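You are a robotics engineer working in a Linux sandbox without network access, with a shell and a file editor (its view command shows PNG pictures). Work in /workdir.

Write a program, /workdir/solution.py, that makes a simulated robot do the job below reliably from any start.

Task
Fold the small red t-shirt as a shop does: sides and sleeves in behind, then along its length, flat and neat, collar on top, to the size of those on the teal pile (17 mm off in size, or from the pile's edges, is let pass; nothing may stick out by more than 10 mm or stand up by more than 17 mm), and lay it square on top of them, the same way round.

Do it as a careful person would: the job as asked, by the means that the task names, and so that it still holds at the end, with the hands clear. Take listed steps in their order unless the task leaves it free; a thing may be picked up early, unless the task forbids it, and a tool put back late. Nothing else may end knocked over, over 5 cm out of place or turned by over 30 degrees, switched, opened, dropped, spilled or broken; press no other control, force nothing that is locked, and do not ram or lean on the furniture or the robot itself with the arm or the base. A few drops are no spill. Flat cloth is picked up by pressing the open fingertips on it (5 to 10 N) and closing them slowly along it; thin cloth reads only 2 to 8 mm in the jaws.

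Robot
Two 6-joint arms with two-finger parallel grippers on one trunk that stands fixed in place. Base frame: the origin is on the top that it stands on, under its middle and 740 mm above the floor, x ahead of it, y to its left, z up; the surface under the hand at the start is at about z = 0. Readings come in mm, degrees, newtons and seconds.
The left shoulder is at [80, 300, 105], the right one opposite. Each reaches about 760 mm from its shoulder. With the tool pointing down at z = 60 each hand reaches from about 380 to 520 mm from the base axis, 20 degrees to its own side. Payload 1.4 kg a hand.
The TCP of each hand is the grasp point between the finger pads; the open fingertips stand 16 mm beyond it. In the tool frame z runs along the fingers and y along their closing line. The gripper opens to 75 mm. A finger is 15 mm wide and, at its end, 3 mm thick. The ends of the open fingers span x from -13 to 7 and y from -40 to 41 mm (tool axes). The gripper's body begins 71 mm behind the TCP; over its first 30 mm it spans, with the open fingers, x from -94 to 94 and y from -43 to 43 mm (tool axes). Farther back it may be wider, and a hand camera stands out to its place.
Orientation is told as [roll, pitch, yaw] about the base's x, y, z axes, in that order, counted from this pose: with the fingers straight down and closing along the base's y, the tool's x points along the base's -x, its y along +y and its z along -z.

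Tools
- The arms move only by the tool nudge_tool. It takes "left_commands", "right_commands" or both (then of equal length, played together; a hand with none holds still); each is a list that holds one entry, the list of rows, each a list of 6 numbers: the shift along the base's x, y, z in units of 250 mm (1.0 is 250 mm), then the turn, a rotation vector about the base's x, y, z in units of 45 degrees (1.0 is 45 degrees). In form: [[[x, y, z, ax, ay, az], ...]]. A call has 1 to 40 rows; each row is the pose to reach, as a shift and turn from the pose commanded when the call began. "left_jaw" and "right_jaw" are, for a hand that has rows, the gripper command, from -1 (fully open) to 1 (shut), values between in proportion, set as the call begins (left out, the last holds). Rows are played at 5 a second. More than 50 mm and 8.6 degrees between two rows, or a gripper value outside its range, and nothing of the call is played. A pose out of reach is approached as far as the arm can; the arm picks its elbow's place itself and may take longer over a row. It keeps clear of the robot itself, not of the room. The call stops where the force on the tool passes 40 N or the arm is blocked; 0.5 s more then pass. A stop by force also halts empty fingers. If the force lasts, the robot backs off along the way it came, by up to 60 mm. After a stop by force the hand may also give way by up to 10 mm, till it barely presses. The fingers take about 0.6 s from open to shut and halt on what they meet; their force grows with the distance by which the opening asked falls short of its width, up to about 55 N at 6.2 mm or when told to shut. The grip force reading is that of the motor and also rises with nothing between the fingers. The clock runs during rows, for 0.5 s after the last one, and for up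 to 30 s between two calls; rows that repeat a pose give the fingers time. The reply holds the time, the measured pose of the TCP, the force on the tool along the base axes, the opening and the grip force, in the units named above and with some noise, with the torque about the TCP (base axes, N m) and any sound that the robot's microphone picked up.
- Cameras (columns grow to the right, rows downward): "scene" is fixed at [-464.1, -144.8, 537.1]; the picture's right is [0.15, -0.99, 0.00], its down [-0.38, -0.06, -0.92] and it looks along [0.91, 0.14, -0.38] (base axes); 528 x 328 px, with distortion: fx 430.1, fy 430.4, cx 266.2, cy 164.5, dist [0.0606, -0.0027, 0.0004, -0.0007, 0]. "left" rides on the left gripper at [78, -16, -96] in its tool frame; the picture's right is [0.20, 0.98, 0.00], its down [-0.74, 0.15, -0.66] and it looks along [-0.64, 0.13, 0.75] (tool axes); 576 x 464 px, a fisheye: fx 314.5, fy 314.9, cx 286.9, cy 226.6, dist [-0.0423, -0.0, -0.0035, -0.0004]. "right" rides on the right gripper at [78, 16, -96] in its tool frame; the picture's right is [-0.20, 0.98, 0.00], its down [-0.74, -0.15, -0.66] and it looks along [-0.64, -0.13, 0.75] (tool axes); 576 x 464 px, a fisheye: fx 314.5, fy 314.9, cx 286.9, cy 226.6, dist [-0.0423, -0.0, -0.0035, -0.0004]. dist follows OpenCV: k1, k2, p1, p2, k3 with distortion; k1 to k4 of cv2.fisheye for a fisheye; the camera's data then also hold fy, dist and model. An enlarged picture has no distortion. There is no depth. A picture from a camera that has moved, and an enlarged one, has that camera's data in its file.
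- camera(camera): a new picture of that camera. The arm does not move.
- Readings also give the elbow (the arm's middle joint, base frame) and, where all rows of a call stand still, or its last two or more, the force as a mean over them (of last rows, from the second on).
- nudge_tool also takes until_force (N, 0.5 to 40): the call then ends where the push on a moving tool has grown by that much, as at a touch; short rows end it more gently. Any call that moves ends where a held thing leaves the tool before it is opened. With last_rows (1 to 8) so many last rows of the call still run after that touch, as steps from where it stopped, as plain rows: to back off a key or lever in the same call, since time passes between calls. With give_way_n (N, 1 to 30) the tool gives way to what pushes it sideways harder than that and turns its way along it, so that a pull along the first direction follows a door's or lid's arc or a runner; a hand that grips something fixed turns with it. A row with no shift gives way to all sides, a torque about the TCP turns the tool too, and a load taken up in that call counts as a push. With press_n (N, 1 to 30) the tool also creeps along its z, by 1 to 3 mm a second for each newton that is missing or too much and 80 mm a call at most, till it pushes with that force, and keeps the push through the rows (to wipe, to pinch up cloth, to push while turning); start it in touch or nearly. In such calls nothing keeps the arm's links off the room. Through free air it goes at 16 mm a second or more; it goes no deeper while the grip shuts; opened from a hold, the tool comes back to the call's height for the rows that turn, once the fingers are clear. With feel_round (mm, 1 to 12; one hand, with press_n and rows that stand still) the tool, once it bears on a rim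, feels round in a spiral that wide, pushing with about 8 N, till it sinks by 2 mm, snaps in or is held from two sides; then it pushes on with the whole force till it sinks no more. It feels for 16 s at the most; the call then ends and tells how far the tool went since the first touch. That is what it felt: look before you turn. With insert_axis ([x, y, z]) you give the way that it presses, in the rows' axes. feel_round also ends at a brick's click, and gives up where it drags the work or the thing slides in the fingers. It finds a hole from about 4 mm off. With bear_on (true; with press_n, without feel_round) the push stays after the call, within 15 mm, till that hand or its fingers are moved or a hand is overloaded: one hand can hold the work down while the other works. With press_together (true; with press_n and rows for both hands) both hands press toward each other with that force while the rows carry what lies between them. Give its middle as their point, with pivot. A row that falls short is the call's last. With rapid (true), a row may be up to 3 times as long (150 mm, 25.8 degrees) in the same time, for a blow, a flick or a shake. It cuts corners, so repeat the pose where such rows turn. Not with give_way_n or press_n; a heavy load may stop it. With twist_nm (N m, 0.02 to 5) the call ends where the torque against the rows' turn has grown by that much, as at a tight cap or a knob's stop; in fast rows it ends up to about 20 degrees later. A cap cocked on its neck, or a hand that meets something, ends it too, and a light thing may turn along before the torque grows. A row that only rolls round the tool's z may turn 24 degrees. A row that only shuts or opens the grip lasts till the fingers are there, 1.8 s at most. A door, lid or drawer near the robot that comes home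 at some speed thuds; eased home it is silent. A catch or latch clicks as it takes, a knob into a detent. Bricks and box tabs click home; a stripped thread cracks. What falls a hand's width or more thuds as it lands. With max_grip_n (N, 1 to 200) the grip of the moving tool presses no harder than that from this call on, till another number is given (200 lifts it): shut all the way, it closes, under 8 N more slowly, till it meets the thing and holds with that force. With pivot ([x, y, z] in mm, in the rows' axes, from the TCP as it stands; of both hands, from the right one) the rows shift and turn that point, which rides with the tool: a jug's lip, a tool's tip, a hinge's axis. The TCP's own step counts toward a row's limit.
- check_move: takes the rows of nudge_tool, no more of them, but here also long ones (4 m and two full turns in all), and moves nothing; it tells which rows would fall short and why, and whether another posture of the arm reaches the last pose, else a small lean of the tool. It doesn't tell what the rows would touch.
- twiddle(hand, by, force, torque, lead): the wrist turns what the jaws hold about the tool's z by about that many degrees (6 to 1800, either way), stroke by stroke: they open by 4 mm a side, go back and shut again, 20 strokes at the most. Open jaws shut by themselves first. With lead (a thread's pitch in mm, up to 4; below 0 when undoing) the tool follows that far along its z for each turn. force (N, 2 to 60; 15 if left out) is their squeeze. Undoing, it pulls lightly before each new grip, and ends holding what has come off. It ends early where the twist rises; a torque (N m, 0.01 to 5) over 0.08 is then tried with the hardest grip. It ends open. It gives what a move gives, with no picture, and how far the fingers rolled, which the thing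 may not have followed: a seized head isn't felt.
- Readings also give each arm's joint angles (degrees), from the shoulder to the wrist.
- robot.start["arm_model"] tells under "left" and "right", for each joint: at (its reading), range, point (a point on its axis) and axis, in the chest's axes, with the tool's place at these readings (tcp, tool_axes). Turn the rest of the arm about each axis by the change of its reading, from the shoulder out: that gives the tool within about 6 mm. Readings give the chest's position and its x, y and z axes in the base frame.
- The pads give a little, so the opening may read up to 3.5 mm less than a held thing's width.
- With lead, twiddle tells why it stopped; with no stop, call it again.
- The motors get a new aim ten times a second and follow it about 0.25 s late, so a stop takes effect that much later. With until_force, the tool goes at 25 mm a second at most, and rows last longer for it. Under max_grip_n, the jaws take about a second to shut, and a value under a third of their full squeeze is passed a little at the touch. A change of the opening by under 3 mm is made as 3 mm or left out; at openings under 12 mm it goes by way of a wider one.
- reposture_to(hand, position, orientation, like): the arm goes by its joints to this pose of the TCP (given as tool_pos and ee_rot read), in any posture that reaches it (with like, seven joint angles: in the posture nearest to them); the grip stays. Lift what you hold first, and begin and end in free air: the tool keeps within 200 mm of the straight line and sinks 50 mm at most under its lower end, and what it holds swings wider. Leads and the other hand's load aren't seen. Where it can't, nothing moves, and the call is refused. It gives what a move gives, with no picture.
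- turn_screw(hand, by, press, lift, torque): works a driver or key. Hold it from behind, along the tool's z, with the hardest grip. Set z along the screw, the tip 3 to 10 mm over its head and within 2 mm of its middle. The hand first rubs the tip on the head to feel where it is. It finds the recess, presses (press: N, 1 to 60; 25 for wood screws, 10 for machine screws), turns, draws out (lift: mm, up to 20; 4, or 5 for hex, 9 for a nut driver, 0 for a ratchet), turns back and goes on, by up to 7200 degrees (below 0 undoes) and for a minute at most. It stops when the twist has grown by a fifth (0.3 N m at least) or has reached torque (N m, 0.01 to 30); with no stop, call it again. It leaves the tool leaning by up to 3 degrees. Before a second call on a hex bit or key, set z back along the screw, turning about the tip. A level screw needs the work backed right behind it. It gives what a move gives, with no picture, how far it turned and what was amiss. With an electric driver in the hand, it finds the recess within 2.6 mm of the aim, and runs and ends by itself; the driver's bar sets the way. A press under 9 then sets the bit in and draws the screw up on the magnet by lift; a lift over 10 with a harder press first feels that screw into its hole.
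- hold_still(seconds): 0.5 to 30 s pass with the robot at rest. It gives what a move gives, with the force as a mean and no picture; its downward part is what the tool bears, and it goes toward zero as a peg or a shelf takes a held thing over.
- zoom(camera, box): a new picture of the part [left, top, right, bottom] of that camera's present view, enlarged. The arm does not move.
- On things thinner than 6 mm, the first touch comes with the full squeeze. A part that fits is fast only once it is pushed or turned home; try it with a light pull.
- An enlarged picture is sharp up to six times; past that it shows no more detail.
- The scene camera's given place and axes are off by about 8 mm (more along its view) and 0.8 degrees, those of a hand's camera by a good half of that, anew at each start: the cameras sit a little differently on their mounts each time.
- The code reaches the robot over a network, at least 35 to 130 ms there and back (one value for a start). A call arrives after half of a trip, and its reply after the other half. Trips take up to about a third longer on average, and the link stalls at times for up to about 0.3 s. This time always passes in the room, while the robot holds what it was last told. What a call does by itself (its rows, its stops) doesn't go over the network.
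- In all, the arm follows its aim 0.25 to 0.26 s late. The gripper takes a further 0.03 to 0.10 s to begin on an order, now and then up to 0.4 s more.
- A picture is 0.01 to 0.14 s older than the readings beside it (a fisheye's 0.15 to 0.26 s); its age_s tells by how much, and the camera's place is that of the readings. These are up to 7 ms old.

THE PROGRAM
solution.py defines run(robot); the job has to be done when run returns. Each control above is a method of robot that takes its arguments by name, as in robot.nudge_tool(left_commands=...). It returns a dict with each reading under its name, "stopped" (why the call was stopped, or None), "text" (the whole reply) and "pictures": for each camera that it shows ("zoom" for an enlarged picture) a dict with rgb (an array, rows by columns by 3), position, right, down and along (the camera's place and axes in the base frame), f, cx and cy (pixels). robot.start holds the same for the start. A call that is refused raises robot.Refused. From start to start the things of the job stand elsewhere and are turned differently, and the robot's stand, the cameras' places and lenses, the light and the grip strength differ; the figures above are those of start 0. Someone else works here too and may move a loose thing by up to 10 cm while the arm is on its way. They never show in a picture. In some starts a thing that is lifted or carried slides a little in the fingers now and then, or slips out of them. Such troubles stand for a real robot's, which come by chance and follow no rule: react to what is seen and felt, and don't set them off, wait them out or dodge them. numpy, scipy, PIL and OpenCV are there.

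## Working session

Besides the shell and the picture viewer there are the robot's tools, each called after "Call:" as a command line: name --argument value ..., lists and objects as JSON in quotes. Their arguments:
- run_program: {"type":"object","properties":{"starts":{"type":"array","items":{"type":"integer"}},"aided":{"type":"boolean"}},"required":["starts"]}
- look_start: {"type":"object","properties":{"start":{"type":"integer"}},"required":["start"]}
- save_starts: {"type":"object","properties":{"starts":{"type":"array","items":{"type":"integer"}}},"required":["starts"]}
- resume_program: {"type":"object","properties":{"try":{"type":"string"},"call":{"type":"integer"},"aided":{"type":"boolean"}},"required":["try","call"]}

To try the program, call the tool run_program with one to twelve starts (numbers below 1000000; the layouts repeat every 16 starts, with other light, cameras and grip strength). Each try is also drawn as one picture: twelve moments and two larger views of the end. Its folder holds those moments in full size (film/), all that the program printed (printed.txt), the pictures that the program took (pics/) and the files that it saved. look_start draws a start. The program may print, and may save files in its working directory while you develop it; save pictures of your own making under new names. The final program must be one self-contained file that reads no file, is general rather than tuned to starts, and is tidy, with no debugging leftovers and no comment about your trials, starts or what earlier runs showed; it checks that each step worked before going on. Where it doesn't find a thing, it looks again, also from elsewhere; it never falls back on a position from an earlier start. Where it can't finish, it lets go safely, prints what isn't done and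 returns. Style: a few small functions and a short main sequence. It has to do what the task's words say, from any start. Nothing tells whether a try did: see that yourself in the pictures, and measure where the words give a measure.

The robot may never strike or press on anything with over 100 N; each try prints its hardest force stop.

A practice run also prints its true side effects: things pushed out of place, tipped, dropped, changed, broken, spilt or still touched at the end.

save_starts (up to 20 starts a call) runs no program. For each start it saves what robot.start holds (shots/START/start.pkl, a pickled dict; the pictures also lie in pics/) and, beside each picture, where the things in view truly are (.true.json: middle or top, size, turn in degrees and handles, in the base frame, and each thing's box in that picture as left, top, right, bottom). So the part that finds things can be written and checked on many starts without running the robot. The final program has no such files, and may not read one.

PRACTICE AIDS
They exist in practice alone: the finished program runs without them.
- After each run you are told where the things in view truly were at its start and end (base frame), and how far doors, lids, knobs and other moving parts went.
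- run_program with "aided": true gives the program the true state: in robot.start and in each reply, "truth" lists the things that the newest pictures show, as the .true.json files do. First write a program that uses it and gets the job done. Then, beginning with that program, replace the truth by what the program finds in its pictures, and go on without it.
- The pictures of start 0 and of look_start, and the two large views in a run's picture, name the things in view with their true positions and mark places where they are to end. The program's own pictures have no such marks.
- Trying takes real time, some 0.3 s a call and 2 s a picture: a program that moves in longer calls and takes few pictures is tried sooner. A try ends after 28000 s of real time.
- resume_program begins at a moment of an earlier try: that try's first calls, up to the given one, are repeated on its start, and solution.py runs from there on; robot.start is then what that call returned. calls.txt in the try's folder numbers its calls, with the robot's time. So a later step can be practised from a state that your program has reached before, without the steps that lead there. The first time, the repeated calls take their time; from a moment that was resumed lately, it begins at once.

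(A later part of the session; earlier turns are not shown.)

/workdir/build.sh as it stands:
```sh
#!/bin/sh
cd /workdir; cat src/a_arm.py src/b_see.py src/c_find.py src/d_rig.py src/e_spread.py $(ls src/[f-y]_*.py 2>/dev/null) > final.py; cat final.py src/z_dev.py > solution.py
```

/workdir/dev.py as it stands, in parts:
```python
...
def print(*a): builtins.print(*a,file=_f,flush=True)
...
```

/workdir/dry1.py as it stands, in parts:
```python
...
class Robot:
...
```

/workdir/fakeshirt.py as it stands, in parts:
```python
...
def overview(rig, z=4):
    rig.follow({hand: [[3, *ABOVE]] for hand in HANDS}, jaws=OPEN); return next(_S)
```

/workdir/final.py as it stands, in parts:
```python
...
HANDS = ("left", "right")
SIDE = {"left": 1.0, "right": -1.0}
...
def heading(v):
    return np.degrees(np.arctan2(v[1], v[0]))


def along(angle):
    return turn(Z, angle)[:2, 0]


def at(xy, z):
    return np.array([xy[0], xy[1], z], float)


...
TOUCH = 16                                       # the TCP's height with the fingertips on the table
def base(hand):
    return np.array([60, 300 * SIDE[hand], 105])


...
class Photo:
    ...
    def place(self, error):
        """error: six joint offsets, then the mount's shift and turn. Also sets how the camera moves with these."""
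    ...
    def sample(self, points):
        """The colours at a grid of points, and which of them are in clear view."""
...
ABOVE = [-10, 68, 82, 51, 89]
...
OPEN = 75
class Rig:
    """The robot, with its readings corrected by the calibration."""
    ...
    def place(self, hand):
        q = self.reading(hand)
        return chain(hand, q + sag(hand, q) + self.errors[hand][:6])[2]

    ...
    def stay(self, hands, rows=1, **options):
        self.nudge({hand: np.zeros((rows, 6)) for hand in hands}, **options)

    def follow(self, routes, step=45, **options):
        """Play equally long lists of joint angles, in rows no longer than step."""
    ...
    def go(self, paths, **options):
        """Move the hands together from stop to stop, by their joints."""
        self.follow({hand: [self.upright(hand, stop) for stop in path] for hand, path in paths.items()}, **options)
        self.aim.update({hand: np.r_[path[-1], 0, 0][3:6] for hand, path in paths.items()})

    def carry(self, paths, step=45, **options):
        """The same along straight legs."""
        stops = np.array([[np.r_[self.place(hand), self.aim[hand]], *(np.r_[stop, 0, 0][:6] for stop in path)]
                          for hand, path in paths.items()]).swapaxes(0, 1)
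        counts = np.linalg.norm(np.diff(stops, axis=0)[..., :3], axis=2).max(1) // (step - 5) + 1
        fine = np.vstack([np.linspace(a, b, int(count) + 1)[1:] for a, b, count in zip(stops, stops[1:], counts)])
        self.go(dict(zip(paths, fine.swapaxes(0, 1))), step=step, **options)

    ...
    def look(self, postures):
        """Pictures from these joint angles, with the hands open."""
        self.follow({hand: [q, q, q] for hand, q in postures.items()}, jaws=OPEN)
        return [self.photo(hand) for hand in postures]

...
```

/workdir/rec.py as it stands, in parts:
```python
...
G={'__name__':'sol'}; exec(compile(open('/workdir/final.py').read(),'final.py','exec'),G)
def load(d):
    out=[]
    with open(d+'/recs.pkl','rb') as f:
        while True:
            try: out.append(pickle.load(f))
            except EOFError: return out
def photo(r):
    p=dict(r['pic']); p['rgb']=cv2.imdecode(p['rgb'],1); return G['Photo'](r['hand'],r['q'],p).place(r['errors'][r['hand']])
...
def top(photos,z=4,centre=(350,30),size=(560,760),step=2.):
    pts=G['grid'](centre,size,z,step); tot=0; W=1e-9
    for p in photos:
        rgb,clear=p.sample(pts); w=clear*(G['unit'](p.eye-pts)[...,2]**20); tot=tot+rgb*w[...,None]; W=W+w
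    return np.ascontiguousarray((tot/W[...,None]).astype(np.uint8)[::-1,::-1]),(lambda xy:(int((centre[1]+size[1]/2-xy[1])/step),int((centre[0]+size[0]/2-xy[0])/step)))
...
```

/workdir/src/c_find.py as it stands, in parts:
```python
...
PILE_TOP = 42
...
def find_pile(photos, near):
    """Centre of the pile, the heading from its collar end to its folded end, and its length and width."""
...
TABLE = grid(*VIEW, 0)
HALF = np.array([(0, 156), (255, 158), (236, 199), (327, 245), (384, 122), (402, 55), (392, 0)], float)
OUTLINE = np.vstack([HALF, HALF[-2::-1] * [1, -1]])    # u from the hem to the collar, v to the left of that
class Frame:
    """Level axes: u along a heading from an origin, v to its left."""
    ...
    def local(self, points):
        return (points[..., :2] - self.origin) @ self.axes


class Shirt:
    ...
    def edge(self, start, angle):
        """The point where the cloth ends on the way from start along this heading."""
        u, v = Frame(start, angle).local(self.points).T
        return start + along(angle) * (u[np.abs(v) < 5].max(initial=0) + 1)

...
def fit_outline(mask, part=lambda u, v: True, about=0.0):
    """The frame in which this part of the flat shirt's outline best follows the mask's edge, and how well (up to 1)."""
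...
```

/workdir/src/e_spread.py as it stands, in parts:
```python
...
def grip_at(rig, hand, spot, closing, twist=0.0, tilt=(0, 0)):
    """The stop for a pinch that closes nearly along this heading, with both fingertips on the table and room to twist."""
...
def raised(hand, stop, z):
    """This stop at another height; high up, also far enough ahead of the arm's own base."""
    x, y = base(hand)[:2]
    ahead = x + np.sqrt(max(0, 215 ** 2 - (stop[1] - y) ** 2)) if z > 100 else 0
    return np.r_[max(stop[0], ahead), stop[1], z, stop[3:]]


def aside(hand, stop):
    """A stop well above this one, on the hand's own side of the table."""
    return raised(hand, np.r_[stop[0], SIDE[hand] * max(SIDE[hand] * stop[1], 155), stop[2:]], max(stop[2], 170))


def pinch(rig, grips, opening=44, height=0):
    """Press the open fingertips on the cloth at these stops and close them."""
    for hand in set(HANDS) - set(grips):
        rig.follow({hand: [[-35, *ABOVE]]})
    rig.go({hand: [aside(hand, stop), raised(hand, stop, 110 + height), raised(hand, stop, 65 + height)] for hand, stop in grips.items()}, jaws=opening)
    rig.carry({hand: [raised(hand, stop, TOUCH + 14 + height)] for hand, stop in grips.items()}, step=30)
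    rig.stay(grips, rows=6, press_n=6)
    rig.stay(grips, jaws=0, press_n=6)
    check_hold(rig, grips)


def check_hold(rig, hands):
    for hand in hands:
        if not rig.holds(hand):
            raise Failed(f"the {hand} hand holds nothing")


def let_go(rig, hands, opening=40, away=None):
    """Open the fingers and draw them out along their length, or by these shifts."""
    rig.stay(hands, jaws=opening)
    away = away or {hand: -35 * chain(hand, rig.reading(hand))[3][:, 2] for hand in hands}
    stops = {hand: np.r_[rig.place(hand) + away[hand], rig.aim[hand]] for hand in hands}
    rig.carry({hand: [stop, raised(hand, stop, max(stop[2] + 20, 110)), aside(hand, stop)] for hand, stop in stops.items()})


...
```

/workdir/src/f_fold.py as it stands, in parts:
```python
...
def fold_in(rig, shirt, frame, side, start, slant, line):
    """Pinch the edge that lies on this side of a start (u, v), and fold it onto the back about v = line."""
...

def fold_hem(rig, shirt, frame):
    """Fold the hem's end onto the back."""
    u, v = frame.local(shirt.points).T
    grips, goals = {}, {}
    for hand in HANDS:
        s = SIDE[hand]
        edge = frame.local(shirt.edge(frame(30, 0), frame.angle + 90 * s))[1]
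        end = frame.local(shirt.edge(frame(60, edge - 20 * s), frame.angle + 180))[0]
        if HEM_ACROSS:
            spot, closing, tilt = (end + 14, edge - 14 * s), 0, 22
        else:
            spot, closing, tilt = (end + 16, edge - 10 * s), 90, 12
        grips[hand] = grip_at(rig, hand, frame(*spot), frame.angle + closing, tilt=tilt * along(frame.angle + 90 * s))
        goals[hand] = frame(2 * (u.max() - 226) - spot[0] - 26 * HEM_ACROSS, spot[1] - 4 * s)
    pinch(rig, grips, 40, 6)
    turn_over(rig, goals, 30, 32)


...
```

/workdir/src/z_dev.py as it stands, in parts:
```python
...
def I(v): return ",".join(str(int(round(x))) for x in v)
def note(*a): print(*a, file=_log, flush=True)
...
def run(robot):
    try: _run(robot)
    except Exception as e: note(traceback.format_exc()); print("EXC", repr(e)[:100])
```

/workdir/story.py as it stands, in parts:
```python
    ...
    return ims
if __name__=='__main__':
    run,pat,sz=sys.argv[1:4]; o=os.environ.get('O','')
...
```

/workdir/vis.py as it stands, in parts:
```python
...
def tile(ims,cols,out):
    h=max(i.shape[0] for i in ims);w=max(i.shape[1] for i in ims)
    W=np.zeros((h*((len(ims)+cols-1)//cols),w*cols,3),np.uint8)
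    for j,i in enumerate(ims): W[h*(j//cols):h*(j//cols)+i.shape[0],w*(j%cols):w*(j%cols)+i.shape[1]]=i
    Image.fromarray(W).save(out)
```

View /workdir/v/a.png

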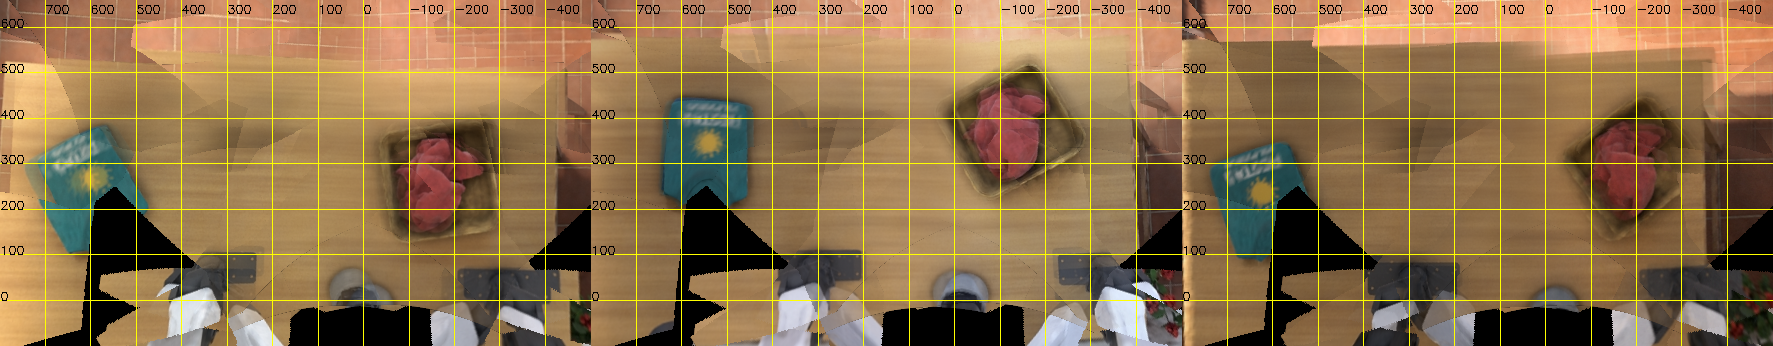

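```bash
cd /workdir; ls runs/017_start{16,18,22,24,25}/film | tr '\n' ' '; for s in 16 18 20 22 23 24 25; do echo; echo -n "$s: "; grep -h -E "truth|FOLD|SIZE|FIT" runs/017_start$s/log.txt | awk '{if($1=="truth") print $NF; else print $1}' | uniq | tr '\n' ' '; done; python3 - <<'E'
from PIL import Image
import numpy as np,vis,glob,cv2
from rec import *
ims=[]
for f in ['runs/017_start21/film/08_208s.png','runs/017_start21/film/09_244s.png']:
    im=np.array(Image.open(f).convert('RGB')); print(im.shape); h,w=im.shape[:2]
    ims.append(cv2.resize(im[int(h*.55):,int(w*.25):int(w*.7)],None,fx=3,fy=3,interpolation=cv2.INTER_CUBIC))
vis.tile(ims,2,'v/a.png')
E
```

```text
runs/017_start16/film: 00_0s.png 01_26s.png 02_55s.png 03_82s.png 04_107s.png 05_126s.png 06_148s.png 07_184s.png 08_220s.png 09_277s.png 10_340s.png 11_379s.png  runs/017_start18/film: 00_0s.png 01_26s.png 02_55s.png 03_81s.png 04_98s.png 05_122s.png 06_144s.png 07_172s.png 08_221s.png 09_263s.png 10_319s.png 11_359s.png  runs/017_start22/film: 00_0s.png 01_21s.png 02_45s.png 03_64s.png 04_86s.png 05_97s.png 06_123s.png 07_146s.png 08_167s.png 09_198s.png 10_229s.png 11_254s.png  runs/017_start24/film: 00_0s.png 01_20s.png 02_44s.png 03_64s.png 04_83s.png 05_100s.png 06_119s.png 07_144s.png 08_164s.png 09_196s.png 10_227s.png 11_252s.png  runs/017_start25/film: 00_0s.png 01_20s.png 02_44s.png 03_62s.png 04_82s.png 05_99s.png 06_127s.png 07_146s.png 08_170s.png 09_195s.png 10_226s.png 11_251s.png 
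16: 129.0 124.0 240.0 85.0 51.0 416.0 103.0 44.0 414.0 117.0 36.0 FIT 36.0 396.0 37.0 27.0 FIT 27.0 FOLD 27.0 30.0 32.0 FOLD 30.0 46.0 43.0 FOLD 43.0 FOLD 40.0 51.0 60.0 SIZE 61.0 273.0 299.0 130.0 129.0 
18: 129.0 125.0 312.0 104.0 59.0 404.0 91.0 45.0 412.0 85.0 40.0 FIT 37.0 404.0 35.0 26.0 FIT 26.0 FOLD 26.0 29.0 33.0 FOLD 34.0 39.0 38.0 FOLD 38.0 FOLD 38.0 43.0 56.0 51.0 SIZE 52.0 290.0 358.0 121.0 120.0 99.0 
20: 129.0 124.0 288.0 107.0 50.0 417.0 105.0 41.0 FIT 40.0 404.0 34.0 FIT 34.0 FOLD 26.0 46.0 32.0 FOLD 32.0 FOLD 32.0 36.0 39.0 FOLD 39.0 46.0 50.0 41.0 150.0 
22: 129.0 121.0 304.0 92.0 58.0 410.0 98.0 45.0 417.0 108.0 37.0 FIT 34.0 406.0 34.0 27.0 FIT 27.0 413.0 32.0 26.0 FIT 26.0 412.0 25.0 
23: 129.0 121.0 283.0 101.0 45.0 400.0 91.0 42.0 414.0 116.0 47.0 FIT 44.0 405.0 31.0 26.0 FIT 26.0 FOLD 26.0 34.0 41.0 FOLD 41.0 FOLD 41.0 42.0 52.0 FOLD 52.0 54.0 55.0 SIZE 53.0 289.0 319.0 91.0 90.0 88.0 
24: 129.0 124.0 248.0 95.0 49.0 413.0 107.0 44.0 416.0 124.0 37.0 FIT 37.0 410.0 36.0 24.0 FIT 24.0 409.0 39.0 21.0 FIT 22.0 405.0 36.0 
25: 129.0 123.0 297.0 115.0 49.0 413.0 110.0 58.0 411.0 82.0 43.0 FIT 42.0 403.0 42.0 28.0 FIT 28.0 411.0 32.0 26.0 FIT 25.0 412.0 36.0 (400, 640, 3)
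(400, 640, 3)
```

View /workdir/v/a.png

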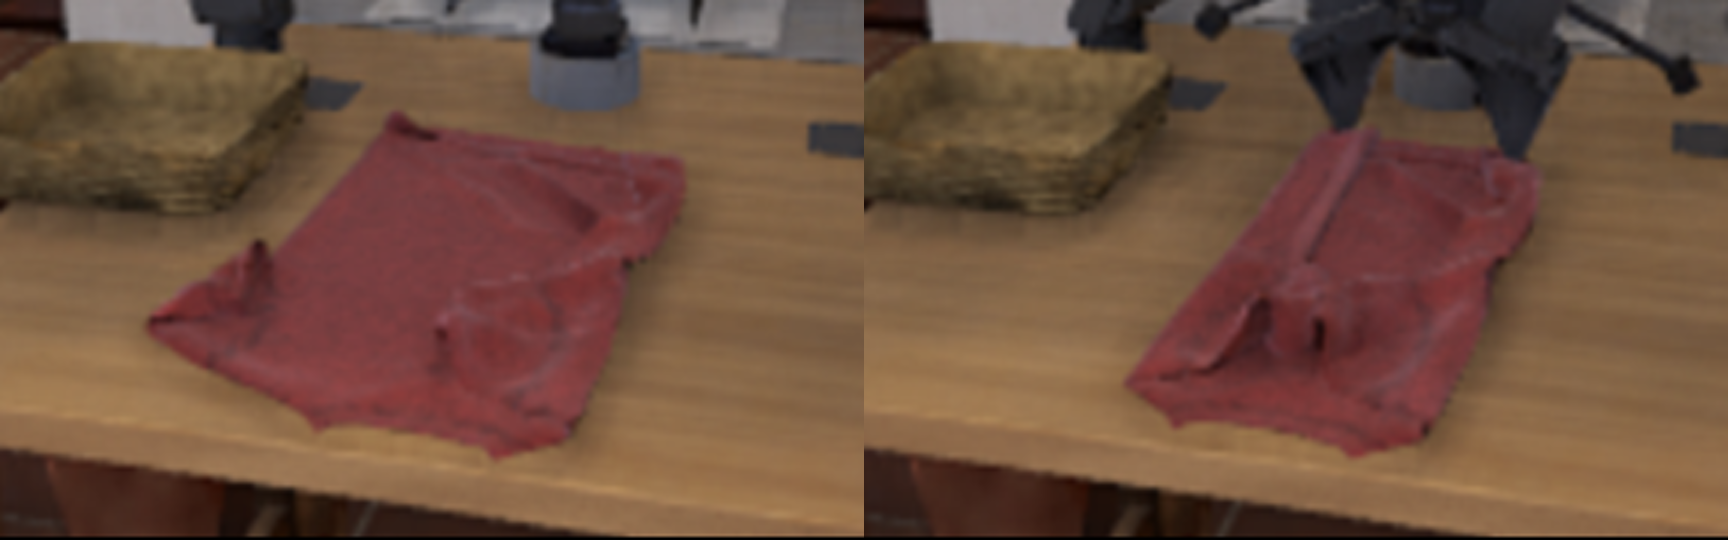

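```bash
cd /workdir; cat > hmap.py <<'E'
from rec import *
def hmap(P,centre,size,z0=0,z1=70,step=2.,win=4):
    zs=np.arange(z0,z1,1.5); C=[]
    for z in zs:
        pts=G['grid'](centre,size,z,step); F=[]
        for p in P:
            rgb,cl=p.sample(pts); g=np.log(rgb.sum(-1)+20); g=cv2.GaussianBlur(g,(0,0),.5)-cv2.GaussianBlur(g,(0,0),2.5)
            g=g/np.sqrt(cv2.GaussianBlur(g*g,(0,0),2)+2e-5); F.append(g*cl)
        s=sum(F[i]*F[j] for i in range(len(F)) for j in range(i))
        C.append(cv2.GaussianBlur(s,(0,0),win))
    C=np.array(C); return zs[C.argmax(0)][::-1,::-1],C.max(0)[::-1,::-1]
def show(P,centre,size,z0,sz):
    H,c=hmap(P,centre,size,z0-6,z0+66); H=H-z0
    im=cv2.applyColorMap(np.clip(H*4.2,0,255).astype(np.uint8),cv2.COLORMAP_TURBO)[...,::-1]; im=cv2.resize(im,(sz,sz),interpolation=0)
    for r in range(12,H.shape[0],18):
        for q in range(12,H.shape[1],18): cv2.putText(im,str(int(H[r,q])),(int(q*sz/H.shape[1])-8,int(r*sz/H.shape[0])+4),0,.38,(255,255,255))
    return im
if __name__=='__main__':
    ims=[]
    for s,n,c,w in ((21,131,(340,10),480),(21,152,(440,10),320)):
        R=[r for r in load(f'runs/017_start{s}') if 'pic' in r and r['n'] in (n,n+1)]; P=[photo(r) for r in R]
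        ims+=[top(P,15,c,(w,w),w/450)[0],show(P,c,(w,w),0,450)]
    vis.tile(ims,4,'v/a.png')
E
python3 hmap.py
```

```text
(no output)
```

View /workdir/v/a.png

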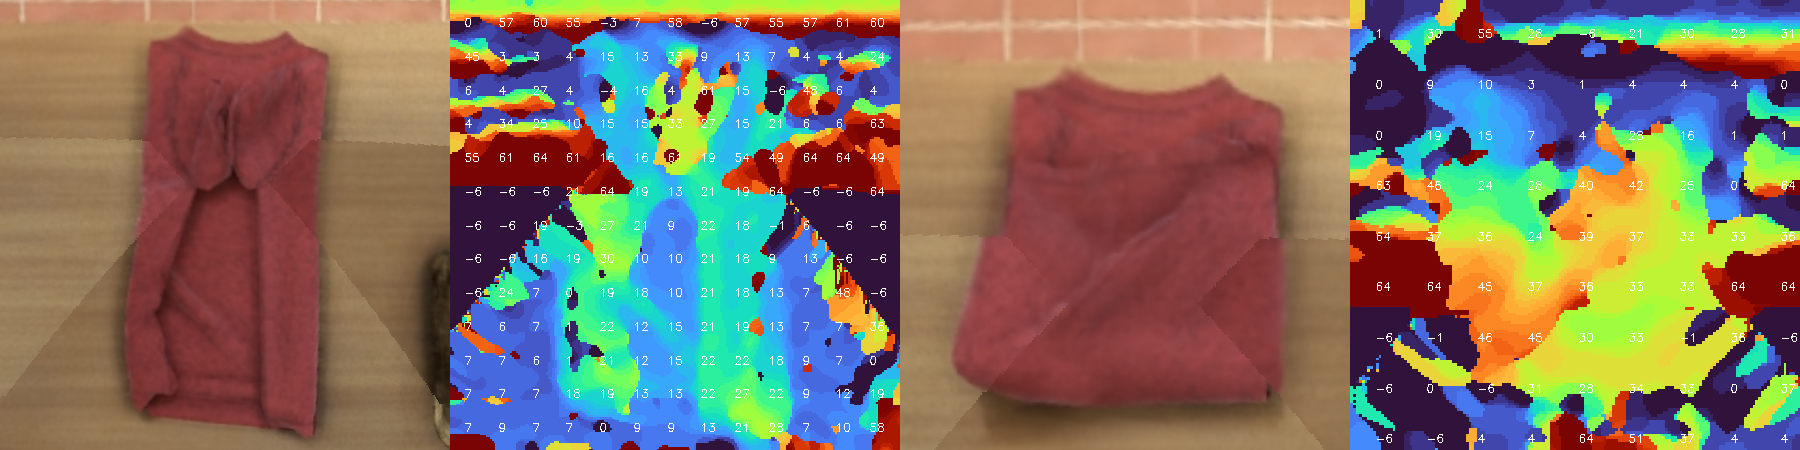

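```bash
cd /workdir; mkdir -p old/src017; cp src/*.py old/src017/; python3 - <<'E'
s=open('src/f_fold.py').read()
head=s[:s.index('def fold_hem')]
new='''def fold_sides(rig, frame):
    parts = [((340, 130), 110), ((32, 0), 90)][::ORDER]
    for side in (1, -1):
        for k, (start, slant) in enumerate(parts):
            shirt = overview(rig, 5)
            if side > 0 or k == 0:
                frame = fit_outline(shirt.mask, lambda u, v: v < 60, frame.angle)[1]
            fold_in(rig, shirt, frame, side, start, slant, LINE * side)


def outline_frame(shirt):
    """The centre and heading of the folded shirt."""
    centre, _, yaw = cv2.minAreaRect(shirt.points.astype(np.float32))
    return Frame(centre, (yaw + 45) % 90 - 45)


def pinch_end(rig, shirt, frame, way, opening, height):
    """Pinch both corners of the far end (way = 1) or the near end (way = -1)."""
    grips, last = {}, (way * frame.local(shirt.points)[:, 0]).max()
    for hand in HANDS:
        s = SIDE[hand]
        v = frame.local(shirt.edge(frame(way * (last - 50), 0), frame.angle + 90 * s))[1] - INSET * s
        u = frame.local(shirt.edge(frame(way * (last - 80), v), frame.angle + 90 - 90 * way))[0] - way * (opening / 2 - 7)
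        grips[hand] = grip_at(rig, hand, frame(u, v), frame.angle, tilt=22 * along(frame.angle + 90 * s))
    pinch(rig, grips, opening, height)
    return {hand: frame.local(rig.place(hand)) for hand in HANDS}


def sweep(rig, frame, half, legs, step=32):
    """Carry both hands, at half their distance to either side, through these (u, z, lean toward u)."""
    rig.carry({hand: [(*frame(u, SIDE[hand] * half), z, rig.aim[hand][0], *frame.axes @ [lean, 22 * SIDE[hand]]) for u, z, lean in legs]
               for hand in HANDS}, step=step)
    check_hold(rig, HANDS)


def fold_collar(rig):
    shirt = overview(rig, 8)
    frame = outline_frame(shirt)
    u, v = frame.local(shirt.points).T
    spots = pinch_end(rig, shirt, frame, 1, 44, 6)
    start, half = np.mean([p[0] for p in spots.values()]), (spots["left"][1] - spots["right"][1]) / 2 + 3
    end = u.min() + COLLAR_END
    note("   STRIP", I([u.min(), u.max(), v.min(), v.max()]), I(frame.origin), round(frame.angle), "start", round(start), "half", round(half))
    t = np.linspace(0, 1, 11)[1:]
    legs = [(start + (end - start) * (1 - np.cos(np.pi * k)) / 2, TOUCH + 26 * k + ARC * np.sin(np.pi * k) ** 0.8, -30 * k) for k in t]
    sweep(rig, frame, half, legs)
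    sweep(rig, frame, half, legs[-1:])
    let_go(rig, HANDS, 28, {hand: at(-35 * along(frame.angle), 18) for hand in HANDS})


# ---------------------------------------------------------------- the pile

PILE = np.array([229.0, 189.0])


def look_for_pile(rig, near):
    photos = [photo for shift in (-12, 12) for photo in rig.look({"left": [shift - 45 - heading(at(near, 0) - base("left")), *ABOVE]})]
    centre, angle, size = find_pile(photos, near)
    note("   PILE", I(centre), round(angle), I(size))
    return Frame(centre, angle)


def push_pile(rig, hand, pile, side, goal):
    """Push the pile toward its heading plus side with the open fingertips, as near to the goal frame as one push gets it."""
    twist = (goal.angle - pile.angle + 180) % 360 - 180
    twist = np.clip(twist, *np.array([-1, 1]) * np.linalg.norm(goal.origin - pile.origin) / 6)
    course = Frame(pile.origin, pile.angle + side + twist / 2)
    far, aside_ = course.local(goal.origin)
    end, reach = course(far, np.clip(aside_, -far / 5, far / 5)), PILE[side // 90 % 2] / 2 + 10
    flip = 180 * (along(course.angle) @ (at(course(far / 2 - reach, 0), 0) - base(hand))[:2] < 0)

    def stop(k, gap, z):
        angle = pile.angle + side + k * twist
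        spot = pile.origin + k * (end - pile.origin) - (reach + gap) * along(angle)
        return np.r_[spot, z, (angle + flip + 180) % 360 - 180, -14 * along(angle)]

    rig.go({hand: [raised(hand, stop(0, 28, 0), 170), stop(0, 28, 90)]}, jaws=OPEN)
    rig.carry({hand: [stop(0, 28, TOUCH + 12), stop(0, 0, TOUCH + 12), stop(1, 0, TOUCH + 12)]}, step=22)
    rig.carry({hand: [stop(1, 25, TOUCH + 14), stop(1, 30, 100), raised(hand, stop(1, 30, 0), 170)]})
    return end


def fetch_pile(rig, goal):
    pile = home = look_for_pile(rig, (290, 520))
    for side, stage in ((0, (goal.origin[0], pile.origin[1])), (-90, (goal.origin[0], 250)), (-90, goal.origin)):
        if (stage - pile.origin) @ along(pile.angle + side) > 25:
            pile = look_for_pile(rig, push_pile(rig, "left", pile, side, Frame(stage, goal.angle)))
    return home, pile


def stack(rig, pile):
    shirt = overview(rig, 22)
    frame = outline_frame(shirt)
    u, v = frame.local(shirt.points).T
    note("   PACK", I([u.min(), u.max(), v.min(), v.max()]), I(frame.origin), round(frame.angle))
    way, top = 1 if DRAG else -1, PILE_TOP + TOUCH
    spots = pinch_end(rig, shirt, frame, way, 50, 14)
    start, half = np.mean([p[0] for p in spots.values()]), (spots["left"][1] - spots["right"][1]) / 2 + 3
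    if DRAG:
        sweep(rig, frame, half, [(start + 10, top + 22, 10)])
        sweep(rig, pile, half, [(-60, top + 25, 20), (60, top + 22, 20), (PILE[0] / 2 - 8, top + 14, 25)], 25)
    else:
        sweep(rig, frame, half, [(start + 25, 110, 0), (start + 110, 220, 0), (start + 200, 280, 0)])
        sweep(rig, pile, half, [(110, 290, 0), (125, 275, 0), (120, 245, 0), (20, 170, -10), (-70, top + 35, -25), (-PILE[0] / 2 + 12, top + 22, -30)], 25)
    let_go(rig, HANDS, 28, {hand: at(35 * way * along(pile.angle), 18) for hand in HANDS})
    overview(rig, 60)
'''
open('src/f_fold.py','w').write(head+new)
open('src/y_exp.py','w').write('''

def resumed(robot, folder):
    rig = Rig(robot)
    with open(f"/workdir/runs/{folder}/recs.pkl", "rb") as f:
        while True:
            r = pickle.load(f)
            if "errors" in r and "calib" not in r["where"]:
                rig.errors = r["errors"]
                return rig


def run(robot):
    global INSET, COLLAR_END, ARC, DRAG
    INSET, COLLAR_END, ARC, DRAG = 20, 5, 150, True
    rig = resumed(robot, "017_start18")
    fold_collar(rig)
    shirt = overview(rig, 22)
    frame = outline_frame(shirt)
    rig.follow({"right": [[-35, *ABOVE]]})
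    home, pile = fetch_pile(rig, Frame(frame(frame.local(shirt.points)[:, 0].max() + 150, 0), frame.angle))
    stack(rig, pile)
''')
c=open('src/c_find.py').read()
c=c.replace("HALF = np.array([(0, 156), (255, 158), (236, 199), (327, 245), (384, 122), (402, 55), (392, 0)], float)","HALF = np.array([(0, 160), (266, 160), (255, 180), (362, 205), (405, 122), (430, 55), (418, 0)], float)")
open('src/c_find.py','w').write(c)
E
./build.sh; grep -n "fakeshirt\|START" dry1.py | head; cat fakeshirt.py
```

```text
44:exec(open('/workdir/fakeshirt.py').read(),G)
49:G['START']=int(sys.argv[2])
def _fake_shirts():
    def poly(P, pr=False):
        s = Shirt.__new__(Shirt); m = np.zeros(TABLE.shape[:2], np.uint8); P = (np.array(P, float) - TABLE[0, 0, :2]) / 2
        cv2.fillPoly(m, [P[:, ::-1].astype(np.int32)], 1); s.mask = m > 0; s.points = TABLE[s.mask][:, :2]; s.shows_print = pr; return s
    O = OUTLINE + [NEAR - 8, MIDDLE]
    f = lambda lo, hi: np.c_[O[:, 0], np.clip(O[:, 1], MIDDLE + lo, MIDDLE + hi)]
    yield poly([(400, 250), (380, 0), (420, -230), (470, 0)])
    yield poly([(125, 170), (125, -150), (390, -70), (430, 10)])
    yield poly([(120, 180), (120, -160), (200, -135), (480, -140), (480, 165), (200, 160)])
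    yield poly(O); yield poly(O); yield poly(O); yield poly(f(-300, 94)); yield poly(f(-300, 94)); yield poly(f(-94, 94))
    yield poly([(305, -82), (534, -82), (534, 106), (305, 106)])
_S = _fake_shirts(); _ov = overview
def overview(rig, z=4):
    rig.follow({hand: [[3, *ABOVE]] for hand in HANDS}, jaws=OPEN); return next(_S)
```

```bash
cd /workdir; python3 - <<'E'
s=open('dry1.py').read()
s=s[:s.index("exec(open('/workdir/fakeshirt.py')")]
s+='''
def poly(P):
    S=G['Shirt']; T=G['TABLE']; s=S.__new__(S); m=np.zeros(T.shape[:2],np.uint8); P=(np.array(P,float)-T[0,0,:2])/2
    G['cv2'].fillPoly(m,[P[:,::-1].astype(np.int32)],1); s.mask=m>0; s.points=T[s.mask][:,:2]; s.shows_print=False; return s
box=lambda a,b,w=95:poly([(a,10-w),(b,10-w),(b,10+w),(a,10+w)])
x0=int(os.environ.get('X0',110)); SH=[box(x0,x0+425)]+[box(x0,x0+229)]*9
def ov(rig,z=4):
    rig.follow({h:[[3,*G['ABOVE']]] for h in G['HANDS']},jaws=75); return SH.pop(0)
G['overview']=ov
_p=np.load('/workdir/v/piles.npy')[int(sys.argv[2])%16]; P=[_p[:2],_p[2],(229,189)]
G['find_pile']=lambda *a:tuple(P)
_pp=G['push_pile']
def pp(rig,hand,pile,side,goal):
    e=_pp(rig,hand,pile,side,goal); d=np.linalg.norm(goal.origin-pile.origin)/6; P[0]=e; P[1]+=np.clip(goal.angle-pile.angle,-d,d); return e
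G['push_pile']=pp
G['START']=int(sys.argv[2])
G['run'](Robot()); print(open('log.txt').read())
'''
open('dry2.py','w').write(s)
E
python3 dry2.py 8 2 | cut -c1-170 | sed 's/real [0-9/]* //; s/F0,0,0//g'
```

```text
#1 t=3 fold_collar n=13 | l 318,151,413 -48,28,59  w75.0 g0 | r 324,-147,415 48,28,-59  w75.0 g0 
  !!gap 37
#2 t=9 fold_collar/pinch_end/pinch/pinch n=25 | l 520,85,71 3,-23,-92  w44.0 g0 | r 520,-67,71 -2,-24,93  w44.0 g0 
  !!gap 31
#3 t=10 fold_collar/pinch_end/pinch/pinch n=2 | l 520,85,36 0,-22,-91  w44.0 g0 | r 520,-67,36 1,-23,92  w44.0 g0 
  !!gap 31
#4 t=12 fold_collar/pinch_end/pinch/pinch n=6 | l 520,85,36 0,-22,-91  w44.0 g0 | r 520,-67,36 1,-23,92  w44.0 g0 
  !!gap 31
#5 t=12 fold_collar/pinch_end/pinch/pinch n=1 | l 520,85,36 0,-22,-91  w4.0 g50 | r 520,-67,36 1,-23,92  w4.0 g50 
   STRIP -212,212,-95,95 322,9 0 start 198 half 79
  !!gap 33
#6 t=18 fold_collar/sweep n=26 | l 115,88,42 31,-17,-97  w4.0 g50 | r 115,-70,42 -31,-17,98  w4.0 g50 
  !!gap 33
#7 t=19 fold_collar/sweep n=1 | l 115,88,42 31,-17,-97  w4.0 g50 | r 115,-70,42 -31,-17,98  w4.0 g50 
  !!gap 33
#8 t=20 fold_collar/let_go/let_go n=1 | l 115,88,42 31,-17,-97  w28.0 g0 | r 115,-70,42 -31,-17,98  w28.0 g0 
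  !!gap 26
#9 t=23 fold_collar/let_go/let_go n=11 | l 219,155,170 32,-20,-97  w28.0 g0 | r 219,-155,170 -30,-18,98  w28.0 g0 
#10 t=28  n=22 | l 318,151,413 -48,28,59  w75.0 g0 | r 324,-147,415 48,28,-59  w75.0 g0 
#11 t=29  n=5 | r 362,-342,415 48,28,-97  w75.0 g0 
#12 t=33 fetch_pile/look_for_pile n=15 | l 143,586,413 -48,28,162  w75.0 g0 
#14 t=34 fetch_pile/look_for_pile n=5 | l 253,528,413 -48,28,138  w75.0 g0 
   PILE 254,532 17 229,189
#16 t=39 fetch_pile/push_pile n=21 | l 108,487,90 -1,-13,17  w75.0 g0 
#17 t=44 fetch_pile/push_pile n=20 | l 363,532,28 0,-13,0  w75.0 g0 
#18 t=45 fetch_pile/push_pile n=5 | l 333,532,170 0,-13,0  w75.0 g0 
#19 t=51 fetch_pile/look_for_pile n=23 | l 216,554,413 -48,28,147  w75.0 g0 
#21 t=52 fetch_pile/look_for_pile n=5 | l 306,469,413 -48,28,123  w75.0 g0 
   PILE 488,532 0 229,189
#23 t=55 fetch_pile/push_pile n=11 | l 488,664,90 -29,-12,89  w75.0 g0 
#24 t=60 fetch_pile/push_pile n=23 | l 488,354,28 1,14,90  w75.0 g0 
#25 t=62 fetch_pile/push_pile n=5 | l 488,384,170 -14,11,87  w75.0 g0 
#26 t=64 fetch_pile/look_for_pile n=10 | l 334,418,413 -48,28,112  w75.0 g0 
#28 t=66 fetch_pile/look_for_pile n=5 | l 358,297,413 -48,28,88  w75.0 g0 
   PILE 488,250 0 229,189
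#30 t=72 fetch_pile/push_pile n=27 | l 488,382,90 2,-13,-91  w75.0 g0 
#31 t=77 fetch_pile/push_pile n=21 | l 488,114,28 0,-14,-90  w75.0 g0 
#32 t=78 fetch_pile/push_pile n=5 | l 488,144,170 11,-18,-93  w75.0 g0 
#33 t=84 fetch_pile/look_for_pile n=26 | l 358,278,413 -48,28,85  w75.0 g0 
#35 t=86 fetch_pile/look_for_pile n=5 | l 323,159,413 -48,28,61  w75.0 g0 
   PILE 488,9 0 229,189
#37 t=87 stack n=5 | l 318,151,413 -48,28,59  w75.0 g0 | r 324,-147,415 48,28,-59  w75.0 g0 
   PACK -114,114,-95,95 224,9 0
  !!gap 34
#38 t=93 stack/pinch_end/pinch/pinch n=25 | l 321,85,79 0,-22,-91  w50.0 g0 | r 321,-67,79 2,-22,92  w50.0 g0 
  !!gap 34
#39 t=94 stack/pinch_end/pinch/pinch n=2 | l 321,85,44 0,-22,-91  w50.0 g0 | r 321,-67,44 2,-22,92  w50.0 g0 
  !!gap 34
#40 t=96 stack/pinch_end/pinch/pinch n=6 | l 321,85,44 0,-22,-91  w50.0 g0 | r 321,-67,44 2,-22,92  w50.0 g0 
  !!gap 34
#41 t=97 stack/pinch_end/pinch/pinch n=1 | l 321,85,44 0,-22,-91  w4.0 g50 | r 321,-67,44 2,-22,92  w4.0 g50 
  !!gap 36
#42 t=98 stack/sweep n=2 | l 331,88,80 -11,-21,-88  w4.0 g50 | r 331,-70,80 13,-23,89  w4.0 g50 
  !!gap 37
#43 t=101 stack/sweep n=15 | l 594,88,72 19,-33,-108  w4.0 g50 | r 594,-70,72 -23,-35,112  w4.0 g50 
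#44 t=102 stack/let_go/let_go n=1 | l 594,88,72 19,-33,-108  w28.0 g0 | r 594,-70,72 -23,-35,112  w28.0 g0 
#45 t=104 stack/let_go/let_go n=6 | l 629,155,170 36,-27,-114  w28.0 g0 | r 629,-155,170 -36,-27,115  w28.0 g0 
#46 t=109 stack n=22 | l 318,151,413 -48,28,59  w75.0 g0 | r 324,-147,415 48,28,-59  w75.0 g0 
```

Call:
resume_program --try "017_start18" --call 154 --aided true

```text
start 18: the program ran to its end; ended at 289 s after 7 calls; force stops 0; side effects: fiesta tee is still touched; picture: runs/019_start18/film.png
truly, at the start (base frame, mm): small red t-shirt middle [303.0, -112.0, 43.0], its own corners (two of the hem, then the upper outer ends) [[319.0, -81.0, 8.0], [315.0, -140.0, 7.0], [339.0, -201.0, 7.0], [256.0, -67.0, 7.0]], the middle of its top edge [301.0, -146.0, 59.0], 16% lying open; shallow washing basket middle [307.0, -122.0, 28.0], turned 96.0 degrees; folded teal t-shirt middle [254.0, 532.0, 31.0], turned 107.0 degrees; folded teal t-shirt middle [252.0, 536.0, 10.0], turned 104.0 degrees
truly, at the end (base frame, mm): small red t-shirt middle [332.0, 7.0, 8.0], its own corners (two of the hem, then the upper outer ends) [[116.0, -44.0, 4.0], [142.0, 53.0, 8.0], [460.0, 24.0, 5.0], [436.0, 7.0, 18.0]], the middle of its top edge [524.0, -19.0, 2.0], 57% lying open; shallow washing basket middle [217.0, -321.0, 28.0], turned 88.0 degrees
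EXC Failed('the right hand holds nothing')
```

```bash
cd /workdir; ls -d runs/019*; cat runs/019*/log.txt | cut -c1-190 | sed 's/real [0-9/]* //' | awk '!($1=="truth" && $0==p){print} {p=$0}' | tail -70
```

```text
runs/019_start18
#1 t=276 fold_collar/overview n=3 | l 317,151,413 -48,28,58 F0,1,1 w74.9 g0 | r 324,-148,417 48,28,-59 F1,-1,3 w74.5 g0 
   truth 114,-46,4 138,48,8 445,32,15 433,8,18 neck 520,-15,2 open 0.57 top 43.0
#4 t=282 fold_collar/pinch_end/pinch/pinch n=25 | l 508,87,71 -1,-22,-89 F7,-2,2 w43.8 g0 | r 506,-74,69 2,-23,92 F-8,-3,-3 w43.8 g0 
#5 t=283 fold_collar/pinch_end/pinch/pinch n=2 | l 507,84,33 -1,-22,-89 F0,0,0 w43.8 g0 | r 510,-74,37 1,-23,92 F9,3,2 w43.8 g0 
#6 t=285 fold_collar/pinch_end/pinch/pinch n=6 | l 507,77,23 0,-22,-89 F6,-2,0 w43.8 g0 | r 510,-68,25 1,-23,92 F0,0,1 w43.8 g0 
#7 t=289 fold_collar/pinch_end/pinch/pinch n=1 | l 508,70,17 0,-22,-89 F0,2,7 w1.8 g60 | r 510,-61,14 0,-23,92 F3,-1,7 w0.0 g46 
Traceback (most recent call last):
  File "solution.py", line 905, in run
    try: _run(robot)
         ~~~~^^^^^^^
  File "solution.py", line 852, in run
    fold_collar(rig)
    ~~~~~~~~~~~^^^^^
  File "solution.py", line 769, in fold_collar
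    spots = pinch_end(rig, shirt, frame, 1, 44, 6)
  File "solution.py", line 754, in pinch_end
    pinch(rig, grips, opening, height)
    ~~~~~^^^^^^^^^^^^^^^^^^^^^^^^^^^^^
  File "solution.py", line 898, in pinch
    _save(dict(n=_n[0], grips={h: (g[:2], g[3]) for h, g in grips.items()})); _pinch(rig, grips, *a, **k)
                                                                              ~~~~~~^^^^^^^^^^^^^^^^^^^^^
  File "solution.py", line 588, in pinch
    check_hold(rig, grips)
    ~~~~~~~~~~^^^^^^^^^^^^
  File "solution.py", line 594, in check_hold
    raise Failed(f"the {hand} hand holds nothing")
<run_path>.Failed: the right hand holds nothing
```

```bash
cd /workdir; python3 - <<'E'
from PIL import Image
im=Image.open('runs/019_start18/film.png'); print(im.size); im.crop((0,600,1280,1000)).save('v/a.png')
E
grep -h "pinch/pinch n=1 \|pinch/pinch n=6" runs/017_start{18,21}/log.txt | sed 's/real [0-9/]* //' | cut -c1-170 | grep fold | head -24
```

```text
(1280, 1000)
#104 t=198 fold/fold_in/pinch/pinch n=6 | l 169,159,21 1,0,-4 F0,0,8 w37.8 g0 
#105 t=199 fold/fold_in/pinch/pinch n=1 | l 170,155,20 0,0,-4 F-1,1,8 w3.1 g60 
#118 t=217 fold/fold_in/pinch/pinch n=6 | l 437,178,18 0,1,18 F1,0,6 w37.8 g0 
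#119 t=219 fold/fold_in/pinch/pinch n=1 | l 438,176,18 -1,0,18 F3,0,6 w3.5 g60 
#132 t=237 fold/fold_in/pinch/pinch n=6 | r 154,-126,19 0,3,1 F1,-1,7 w37.4 g0 
#133 t=238 fold/fold_in/pinch/pinch n=1 | r 155,-120,19 1,2,1 F1,-1,7 w2.4 g60 
#146 t=261 fold/fold_in/pinch/pinch n=6 | r 415,-193,18 0,3,-20 F2,0,5 w38.1 g0 
#147 t=263 fold/fold_in/pinch/pinch n=1 | r 417,-191,17 1,3,-20 F0,0,5 w2.8 g60 
#159 t=282 fold/fold_hem/pinch/pinch n=6 | l 129,97,23 -11,0,-2 F2,3,8 w39.9 g0 | r 110,-82,22 10,2,2 F1,-3,8 w39.5 g0 
#160 t=284 fold/fold_hem/pinch/pinch n=1 | l 130,92,22 -12,0,-2 F1,1,8 w2.1 g60 | r 110,-78,19 11,2,1 F2,1,7 w2.1 g60 
#91 t=171 fold/fold_in/pinch/pinch n=6 | l 447,196,18 -2,-2,17 F1,0,3 w28.2 g0 
#92 t=173 fold/fold_in/pinch/pinch n=1 | l 447,196,17 -1,-2,17 F2,0,8 w2.2 g50 
#105 t=194 fold/fold_in/pinch/pinch n=6 | l 181,151,21 -2,-2,-3 F0,1,6 w27.8 g0 
#106 t=195 fold/fold_in/pinch/pinch n=1 | l 182,148,20 -3,-2,-3 F0,0,8 w2.6 g50 
#119 t=214 fold/fold_in/pinch/pinch n=6 | r 430,-181,17 1,0,-17 F-1,-1,4 w28.2 g0 
#120 t=215 fold/fold_in/pinch/pinch n=1 | r 431,-179,16 2,0,-17 F3,0,7 w2.6 g50 
#135 t=242 fold/fold_hem/pinch/pinch n=6 | l 151,91,24 2,-24,-95 F-1,1,4 w40.0 g0 | r 125,-67,23 -1,-23,90 F-1,0,5 w40.0 g0 
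#136 t=244 fold/fold_hem/pinch/pinch n=1 | l 152,87,23 2,-25,-95 F-1,3,8 w1.6 g50 | r 126,-63,23 -2,-24,91 F0,-2,7 w1.3 g50 
```

View /workdir/v/a.png

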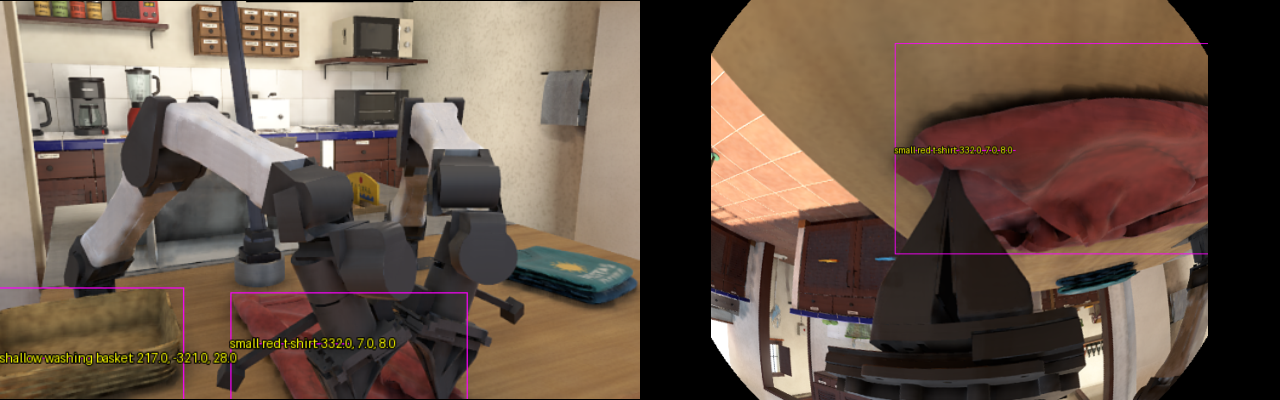

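```bash
cd /workdir; python3 - <<'E'
s=open('src/e_spread.py').read()
a=s.index('def pinch(');b=s.index('def check_hold')
s=s[:a]+'''def pinch(rig, grips, opening=44, height=0):
    """Press the open fingertips on the cloth at these stops and close them."""
    for hand in set(HANDS) - set(grips):
        rig.follow({hand: [[-35, *ABOVE]]})
    rig.go({hand: [aside(hand, stop), raised(hand, stop, 110 + height), raised(hand, stop, 65 + height)] for hand, stop in grips.items()}, jaws=opening)
    rig.carry({hand: [stop + np.r_[(10 + height) * np.tan(np.radians(stop[4:])), 10 + height, 0, 0, 0]] for hand, stop in grips.items()}, step=30)
    for _ in range(5):
        before = {hand: rig.place(hand)[2] for hand in grips}
        rig.stay(grips, rows=4, press_n=6)
        if all(before[hand] - rig.place(hand)[2] < 2 for hand in grips):
            break
    rig.stay(grips, jaws=0, press_n=6)
    check_hold(rig, grips)


'''+s[b:]
open('src/e_spread.py','w').write(s)
E
./build.sh; cat > lg.sh <<'E'
#!/bin/sh
cat runs/$1*/log.txt | cut -c1-200 | sed 's/real [0-9/]* //' | awk '$1=="truth"{if($0!=p)print; p=$0; next}{print}' | grep -E "${2:-.}"
E
chmod +x lg.sh
```

```text
(no output)
```

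Call:
resume_program --try "017_start18" --call 154 --aided true

```text
start 18: the program ran to its end; ended at 290 s after 9 calls; force stops 0; side effects: fiesta tee is still touched; picture: runs/020_start18/film.png
truly, at the start (base frame, mm): small red t-shirt middle [303.0, -112.0, 43.0], its own corners (two of the hem, then the upper outer ends) [[319.0, -81.0, 8.0], [315.0, -140.0, 7.0], [339.0, -201.0, 7.0], [256.0, -67.0, 7.0]], the middle of its top edge [301.0, -146.0, 59.0], 16% lying open; shallow washing basket middle [307.0, -122.0, 28.0], turned 96.0 degrees; folded teal t-shirt middle [254.0, 532.0, 31.0], turned 107.0 degrees; folded teal t-shirt middle [252.0, 536.0, 10.0], turned 104.0 degrees
truly, at the end (base frame, mm): small red t-shirt middle [340.0, 6.0, 8.0], its own corners (two of the hem, then the upper outer ends) [[120.0, -42.0, 4.0], [149.0, 55.0, 8.0], [467.0, 22.0, 11.0], [445.0, 6.0, 20.0]], the middle of its top edge [532.0, -6.0, 2.0], 56% lying open; shallow washing basket middle [217.0, -321.0, 28.0], turned 88.0 degrees
EXC Failed('the right hand holds nothing')
```

```bash
cd /workdir; ./lg.sh 020 | grep -v "look_for_pile\|overview" | tail -60
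```

```text
   truth 114,-46,4 138,48,8 445,32,15 433,8,18 neck 520,-15,2 open 0.57 top 43.0
#4 t=282 fold_collar/pinch_end/pinch/pinch n=25 | l 507,87,71 -1,-22,-89 F2,0,1 w43.8 g0 | r 506,-75,71 2,-23,92 F-1,-1,-1 w43.8 g0 
#5 t=283 fold_collar/pinch_end/pinch/pinch n=2 | l 506,88,28 -1,-22,-89 F8,-3,0 w43.8 g0 | r 510,-80,31 2,-23,91 F3,1,1 w43.8 g0 
#6 t=285 fold_collar/pinch_end/pinch/pinch n=4 | l 507,87,22 -1,-22,-89 F2,-1,1 w43.8 g0 | r 510,-77,23 2,-23,92 F1,1,1 w43.8 g0 
#7 t=286 fold_collar/pinch_end/pinch/pinch n=4 | l 507,83,18 0,-22,-89 F1,1,3 w43.8 g0 | r 510,-75,17 1,-23,91 F-1,-1,3 w43.8 g0 
#8 t=288 fold_collar/pinch_end/pinch/pinch n=4 | l 507,82,17 -1,-22,-88 F-4,4,6 w43.8 g0 | r 510,-73,17 1,-23,91 F2,-1,5 w43.8 g0 
#9 t=290 fold_collar/pinch_end/pinch/pinch n=1 | l 511,76,17 1,-23,-89 F1,0,7 w3.8 g60 | r 514,-64,15 0,-24,92 F6,0,8 w0.0 g46 
Traceback (most recent call last):
  File "solution.py", line 909, in run
    try: _run(robot)
         ~~~~^^^^^^^
  File "solution.py", line 856, in run
    fold_collar(rig)
    ~~~~~~~~~~~^^^^^
  File "solution.py", line 773, in fold_collar
    spots = pinch_end(rig, shirt, frame, 1, 44, 6)
  File "solution.py", line 758, in pinch_end
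    pinch(rig, grips, opening, height)
    ~~~~~^^^^^^^^^^^^^^^^^^^^^^^^^^^^^
  File "solution.py", line 902, in pinch
    _save(dict(n=_n[0], grips={h: (g[:2], g[3]) for h, g in grips.items()})); _pinch(rig, grips, *a, **k)
                                                                              ~~~~~~^^^^^^^^^^^^^^^^^^^^^
  File "solution.py", line 592, in pinch
    check_hold(rig, grips)
    ~~~~~~~~~~^^^^^^^^^^^^
  File "solution.py", line 598, in check_hold
    raise Failed(f"the {hand} hand holds nothing")
<run_path>.Failed: the right hand holds nothing
```

```bash
cd /workdir; python3 - <<'E'
s=open('src/f_fold.py').read()
s=s.replace("tilt=22 * along(frame.angle + 90 * s))\n    pinch(rig, grips, opening, height)","tilt=frame.axes @ [6 * way, 22 * s])\n    pinch(rig, grips, opening, height)")
open('src/f_fold.py','w').write(s)
s=open('src/y_exp.py').read()
s=s.replace("= 20, 5, 150, True","= 13, 5, 150, True")
open('src/y_exp.py','w').write(s)
s=open('src/z_dev.py').read()
s=s.replace("note(traceback.format_exc())","note('EXC', repr(e), [f'{f.name}:{f.lineno}' for f in traceback.extract_tb(e.__traceback__)])")
open('src/z_dev.py','w').write(s)
E
./build.sh
```

```text
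(no output)
```

Call:
resume_program --try "017_start18" --call 154 --aided true

```text
start 18: the program ran to its end; ended at 298 s after 13 calls; force stops 0; side effects: fiesta tee is still touched; picture: runs/021_start18/film.png
truly, at the start (base frame, mm): small red t-shirt middle [303.0, -112.0, 43.0], its own corners (two of the hem, then the upper outer ends) [[319.0, -81.0, 8.0], [315.0, -140.0, 7.0], [339.0, -201.0, 7.0], [256.0, -67.0, 7.0]], the middle of its top edge [301.0, -146.0, 59.0], 16% lying open; shallow washing basket middle [307.0, -122.0, 28.0], turned 96.0 degrees; folded teal t-shirt middle [254.0, 532.0, 31.0], turned 107.0 degrees; folded teal t-shirt middle [252.0, 536.0, 10.0], turned 104.0 degrees
truly, at the end (base frame, mm): small red t-shirt middle [193.0, 8.0, 26.0], its own corners (two of the hem, then the upper outer ends) [[118.0, -48.0, 5.0], [143.0, 50.0, 7.0], [127.0, 63.0, 19.0], [169.0, -4.0, 5.0]], the middle of its top edge [144.0, -12.0, 87.0], 27% lying open; shallow washing basket middle [217.0, -321.0, 28.0], turned 88.0 degrees
EXC Failed('the left arm stopped short of [100.  96.  41.]')
```

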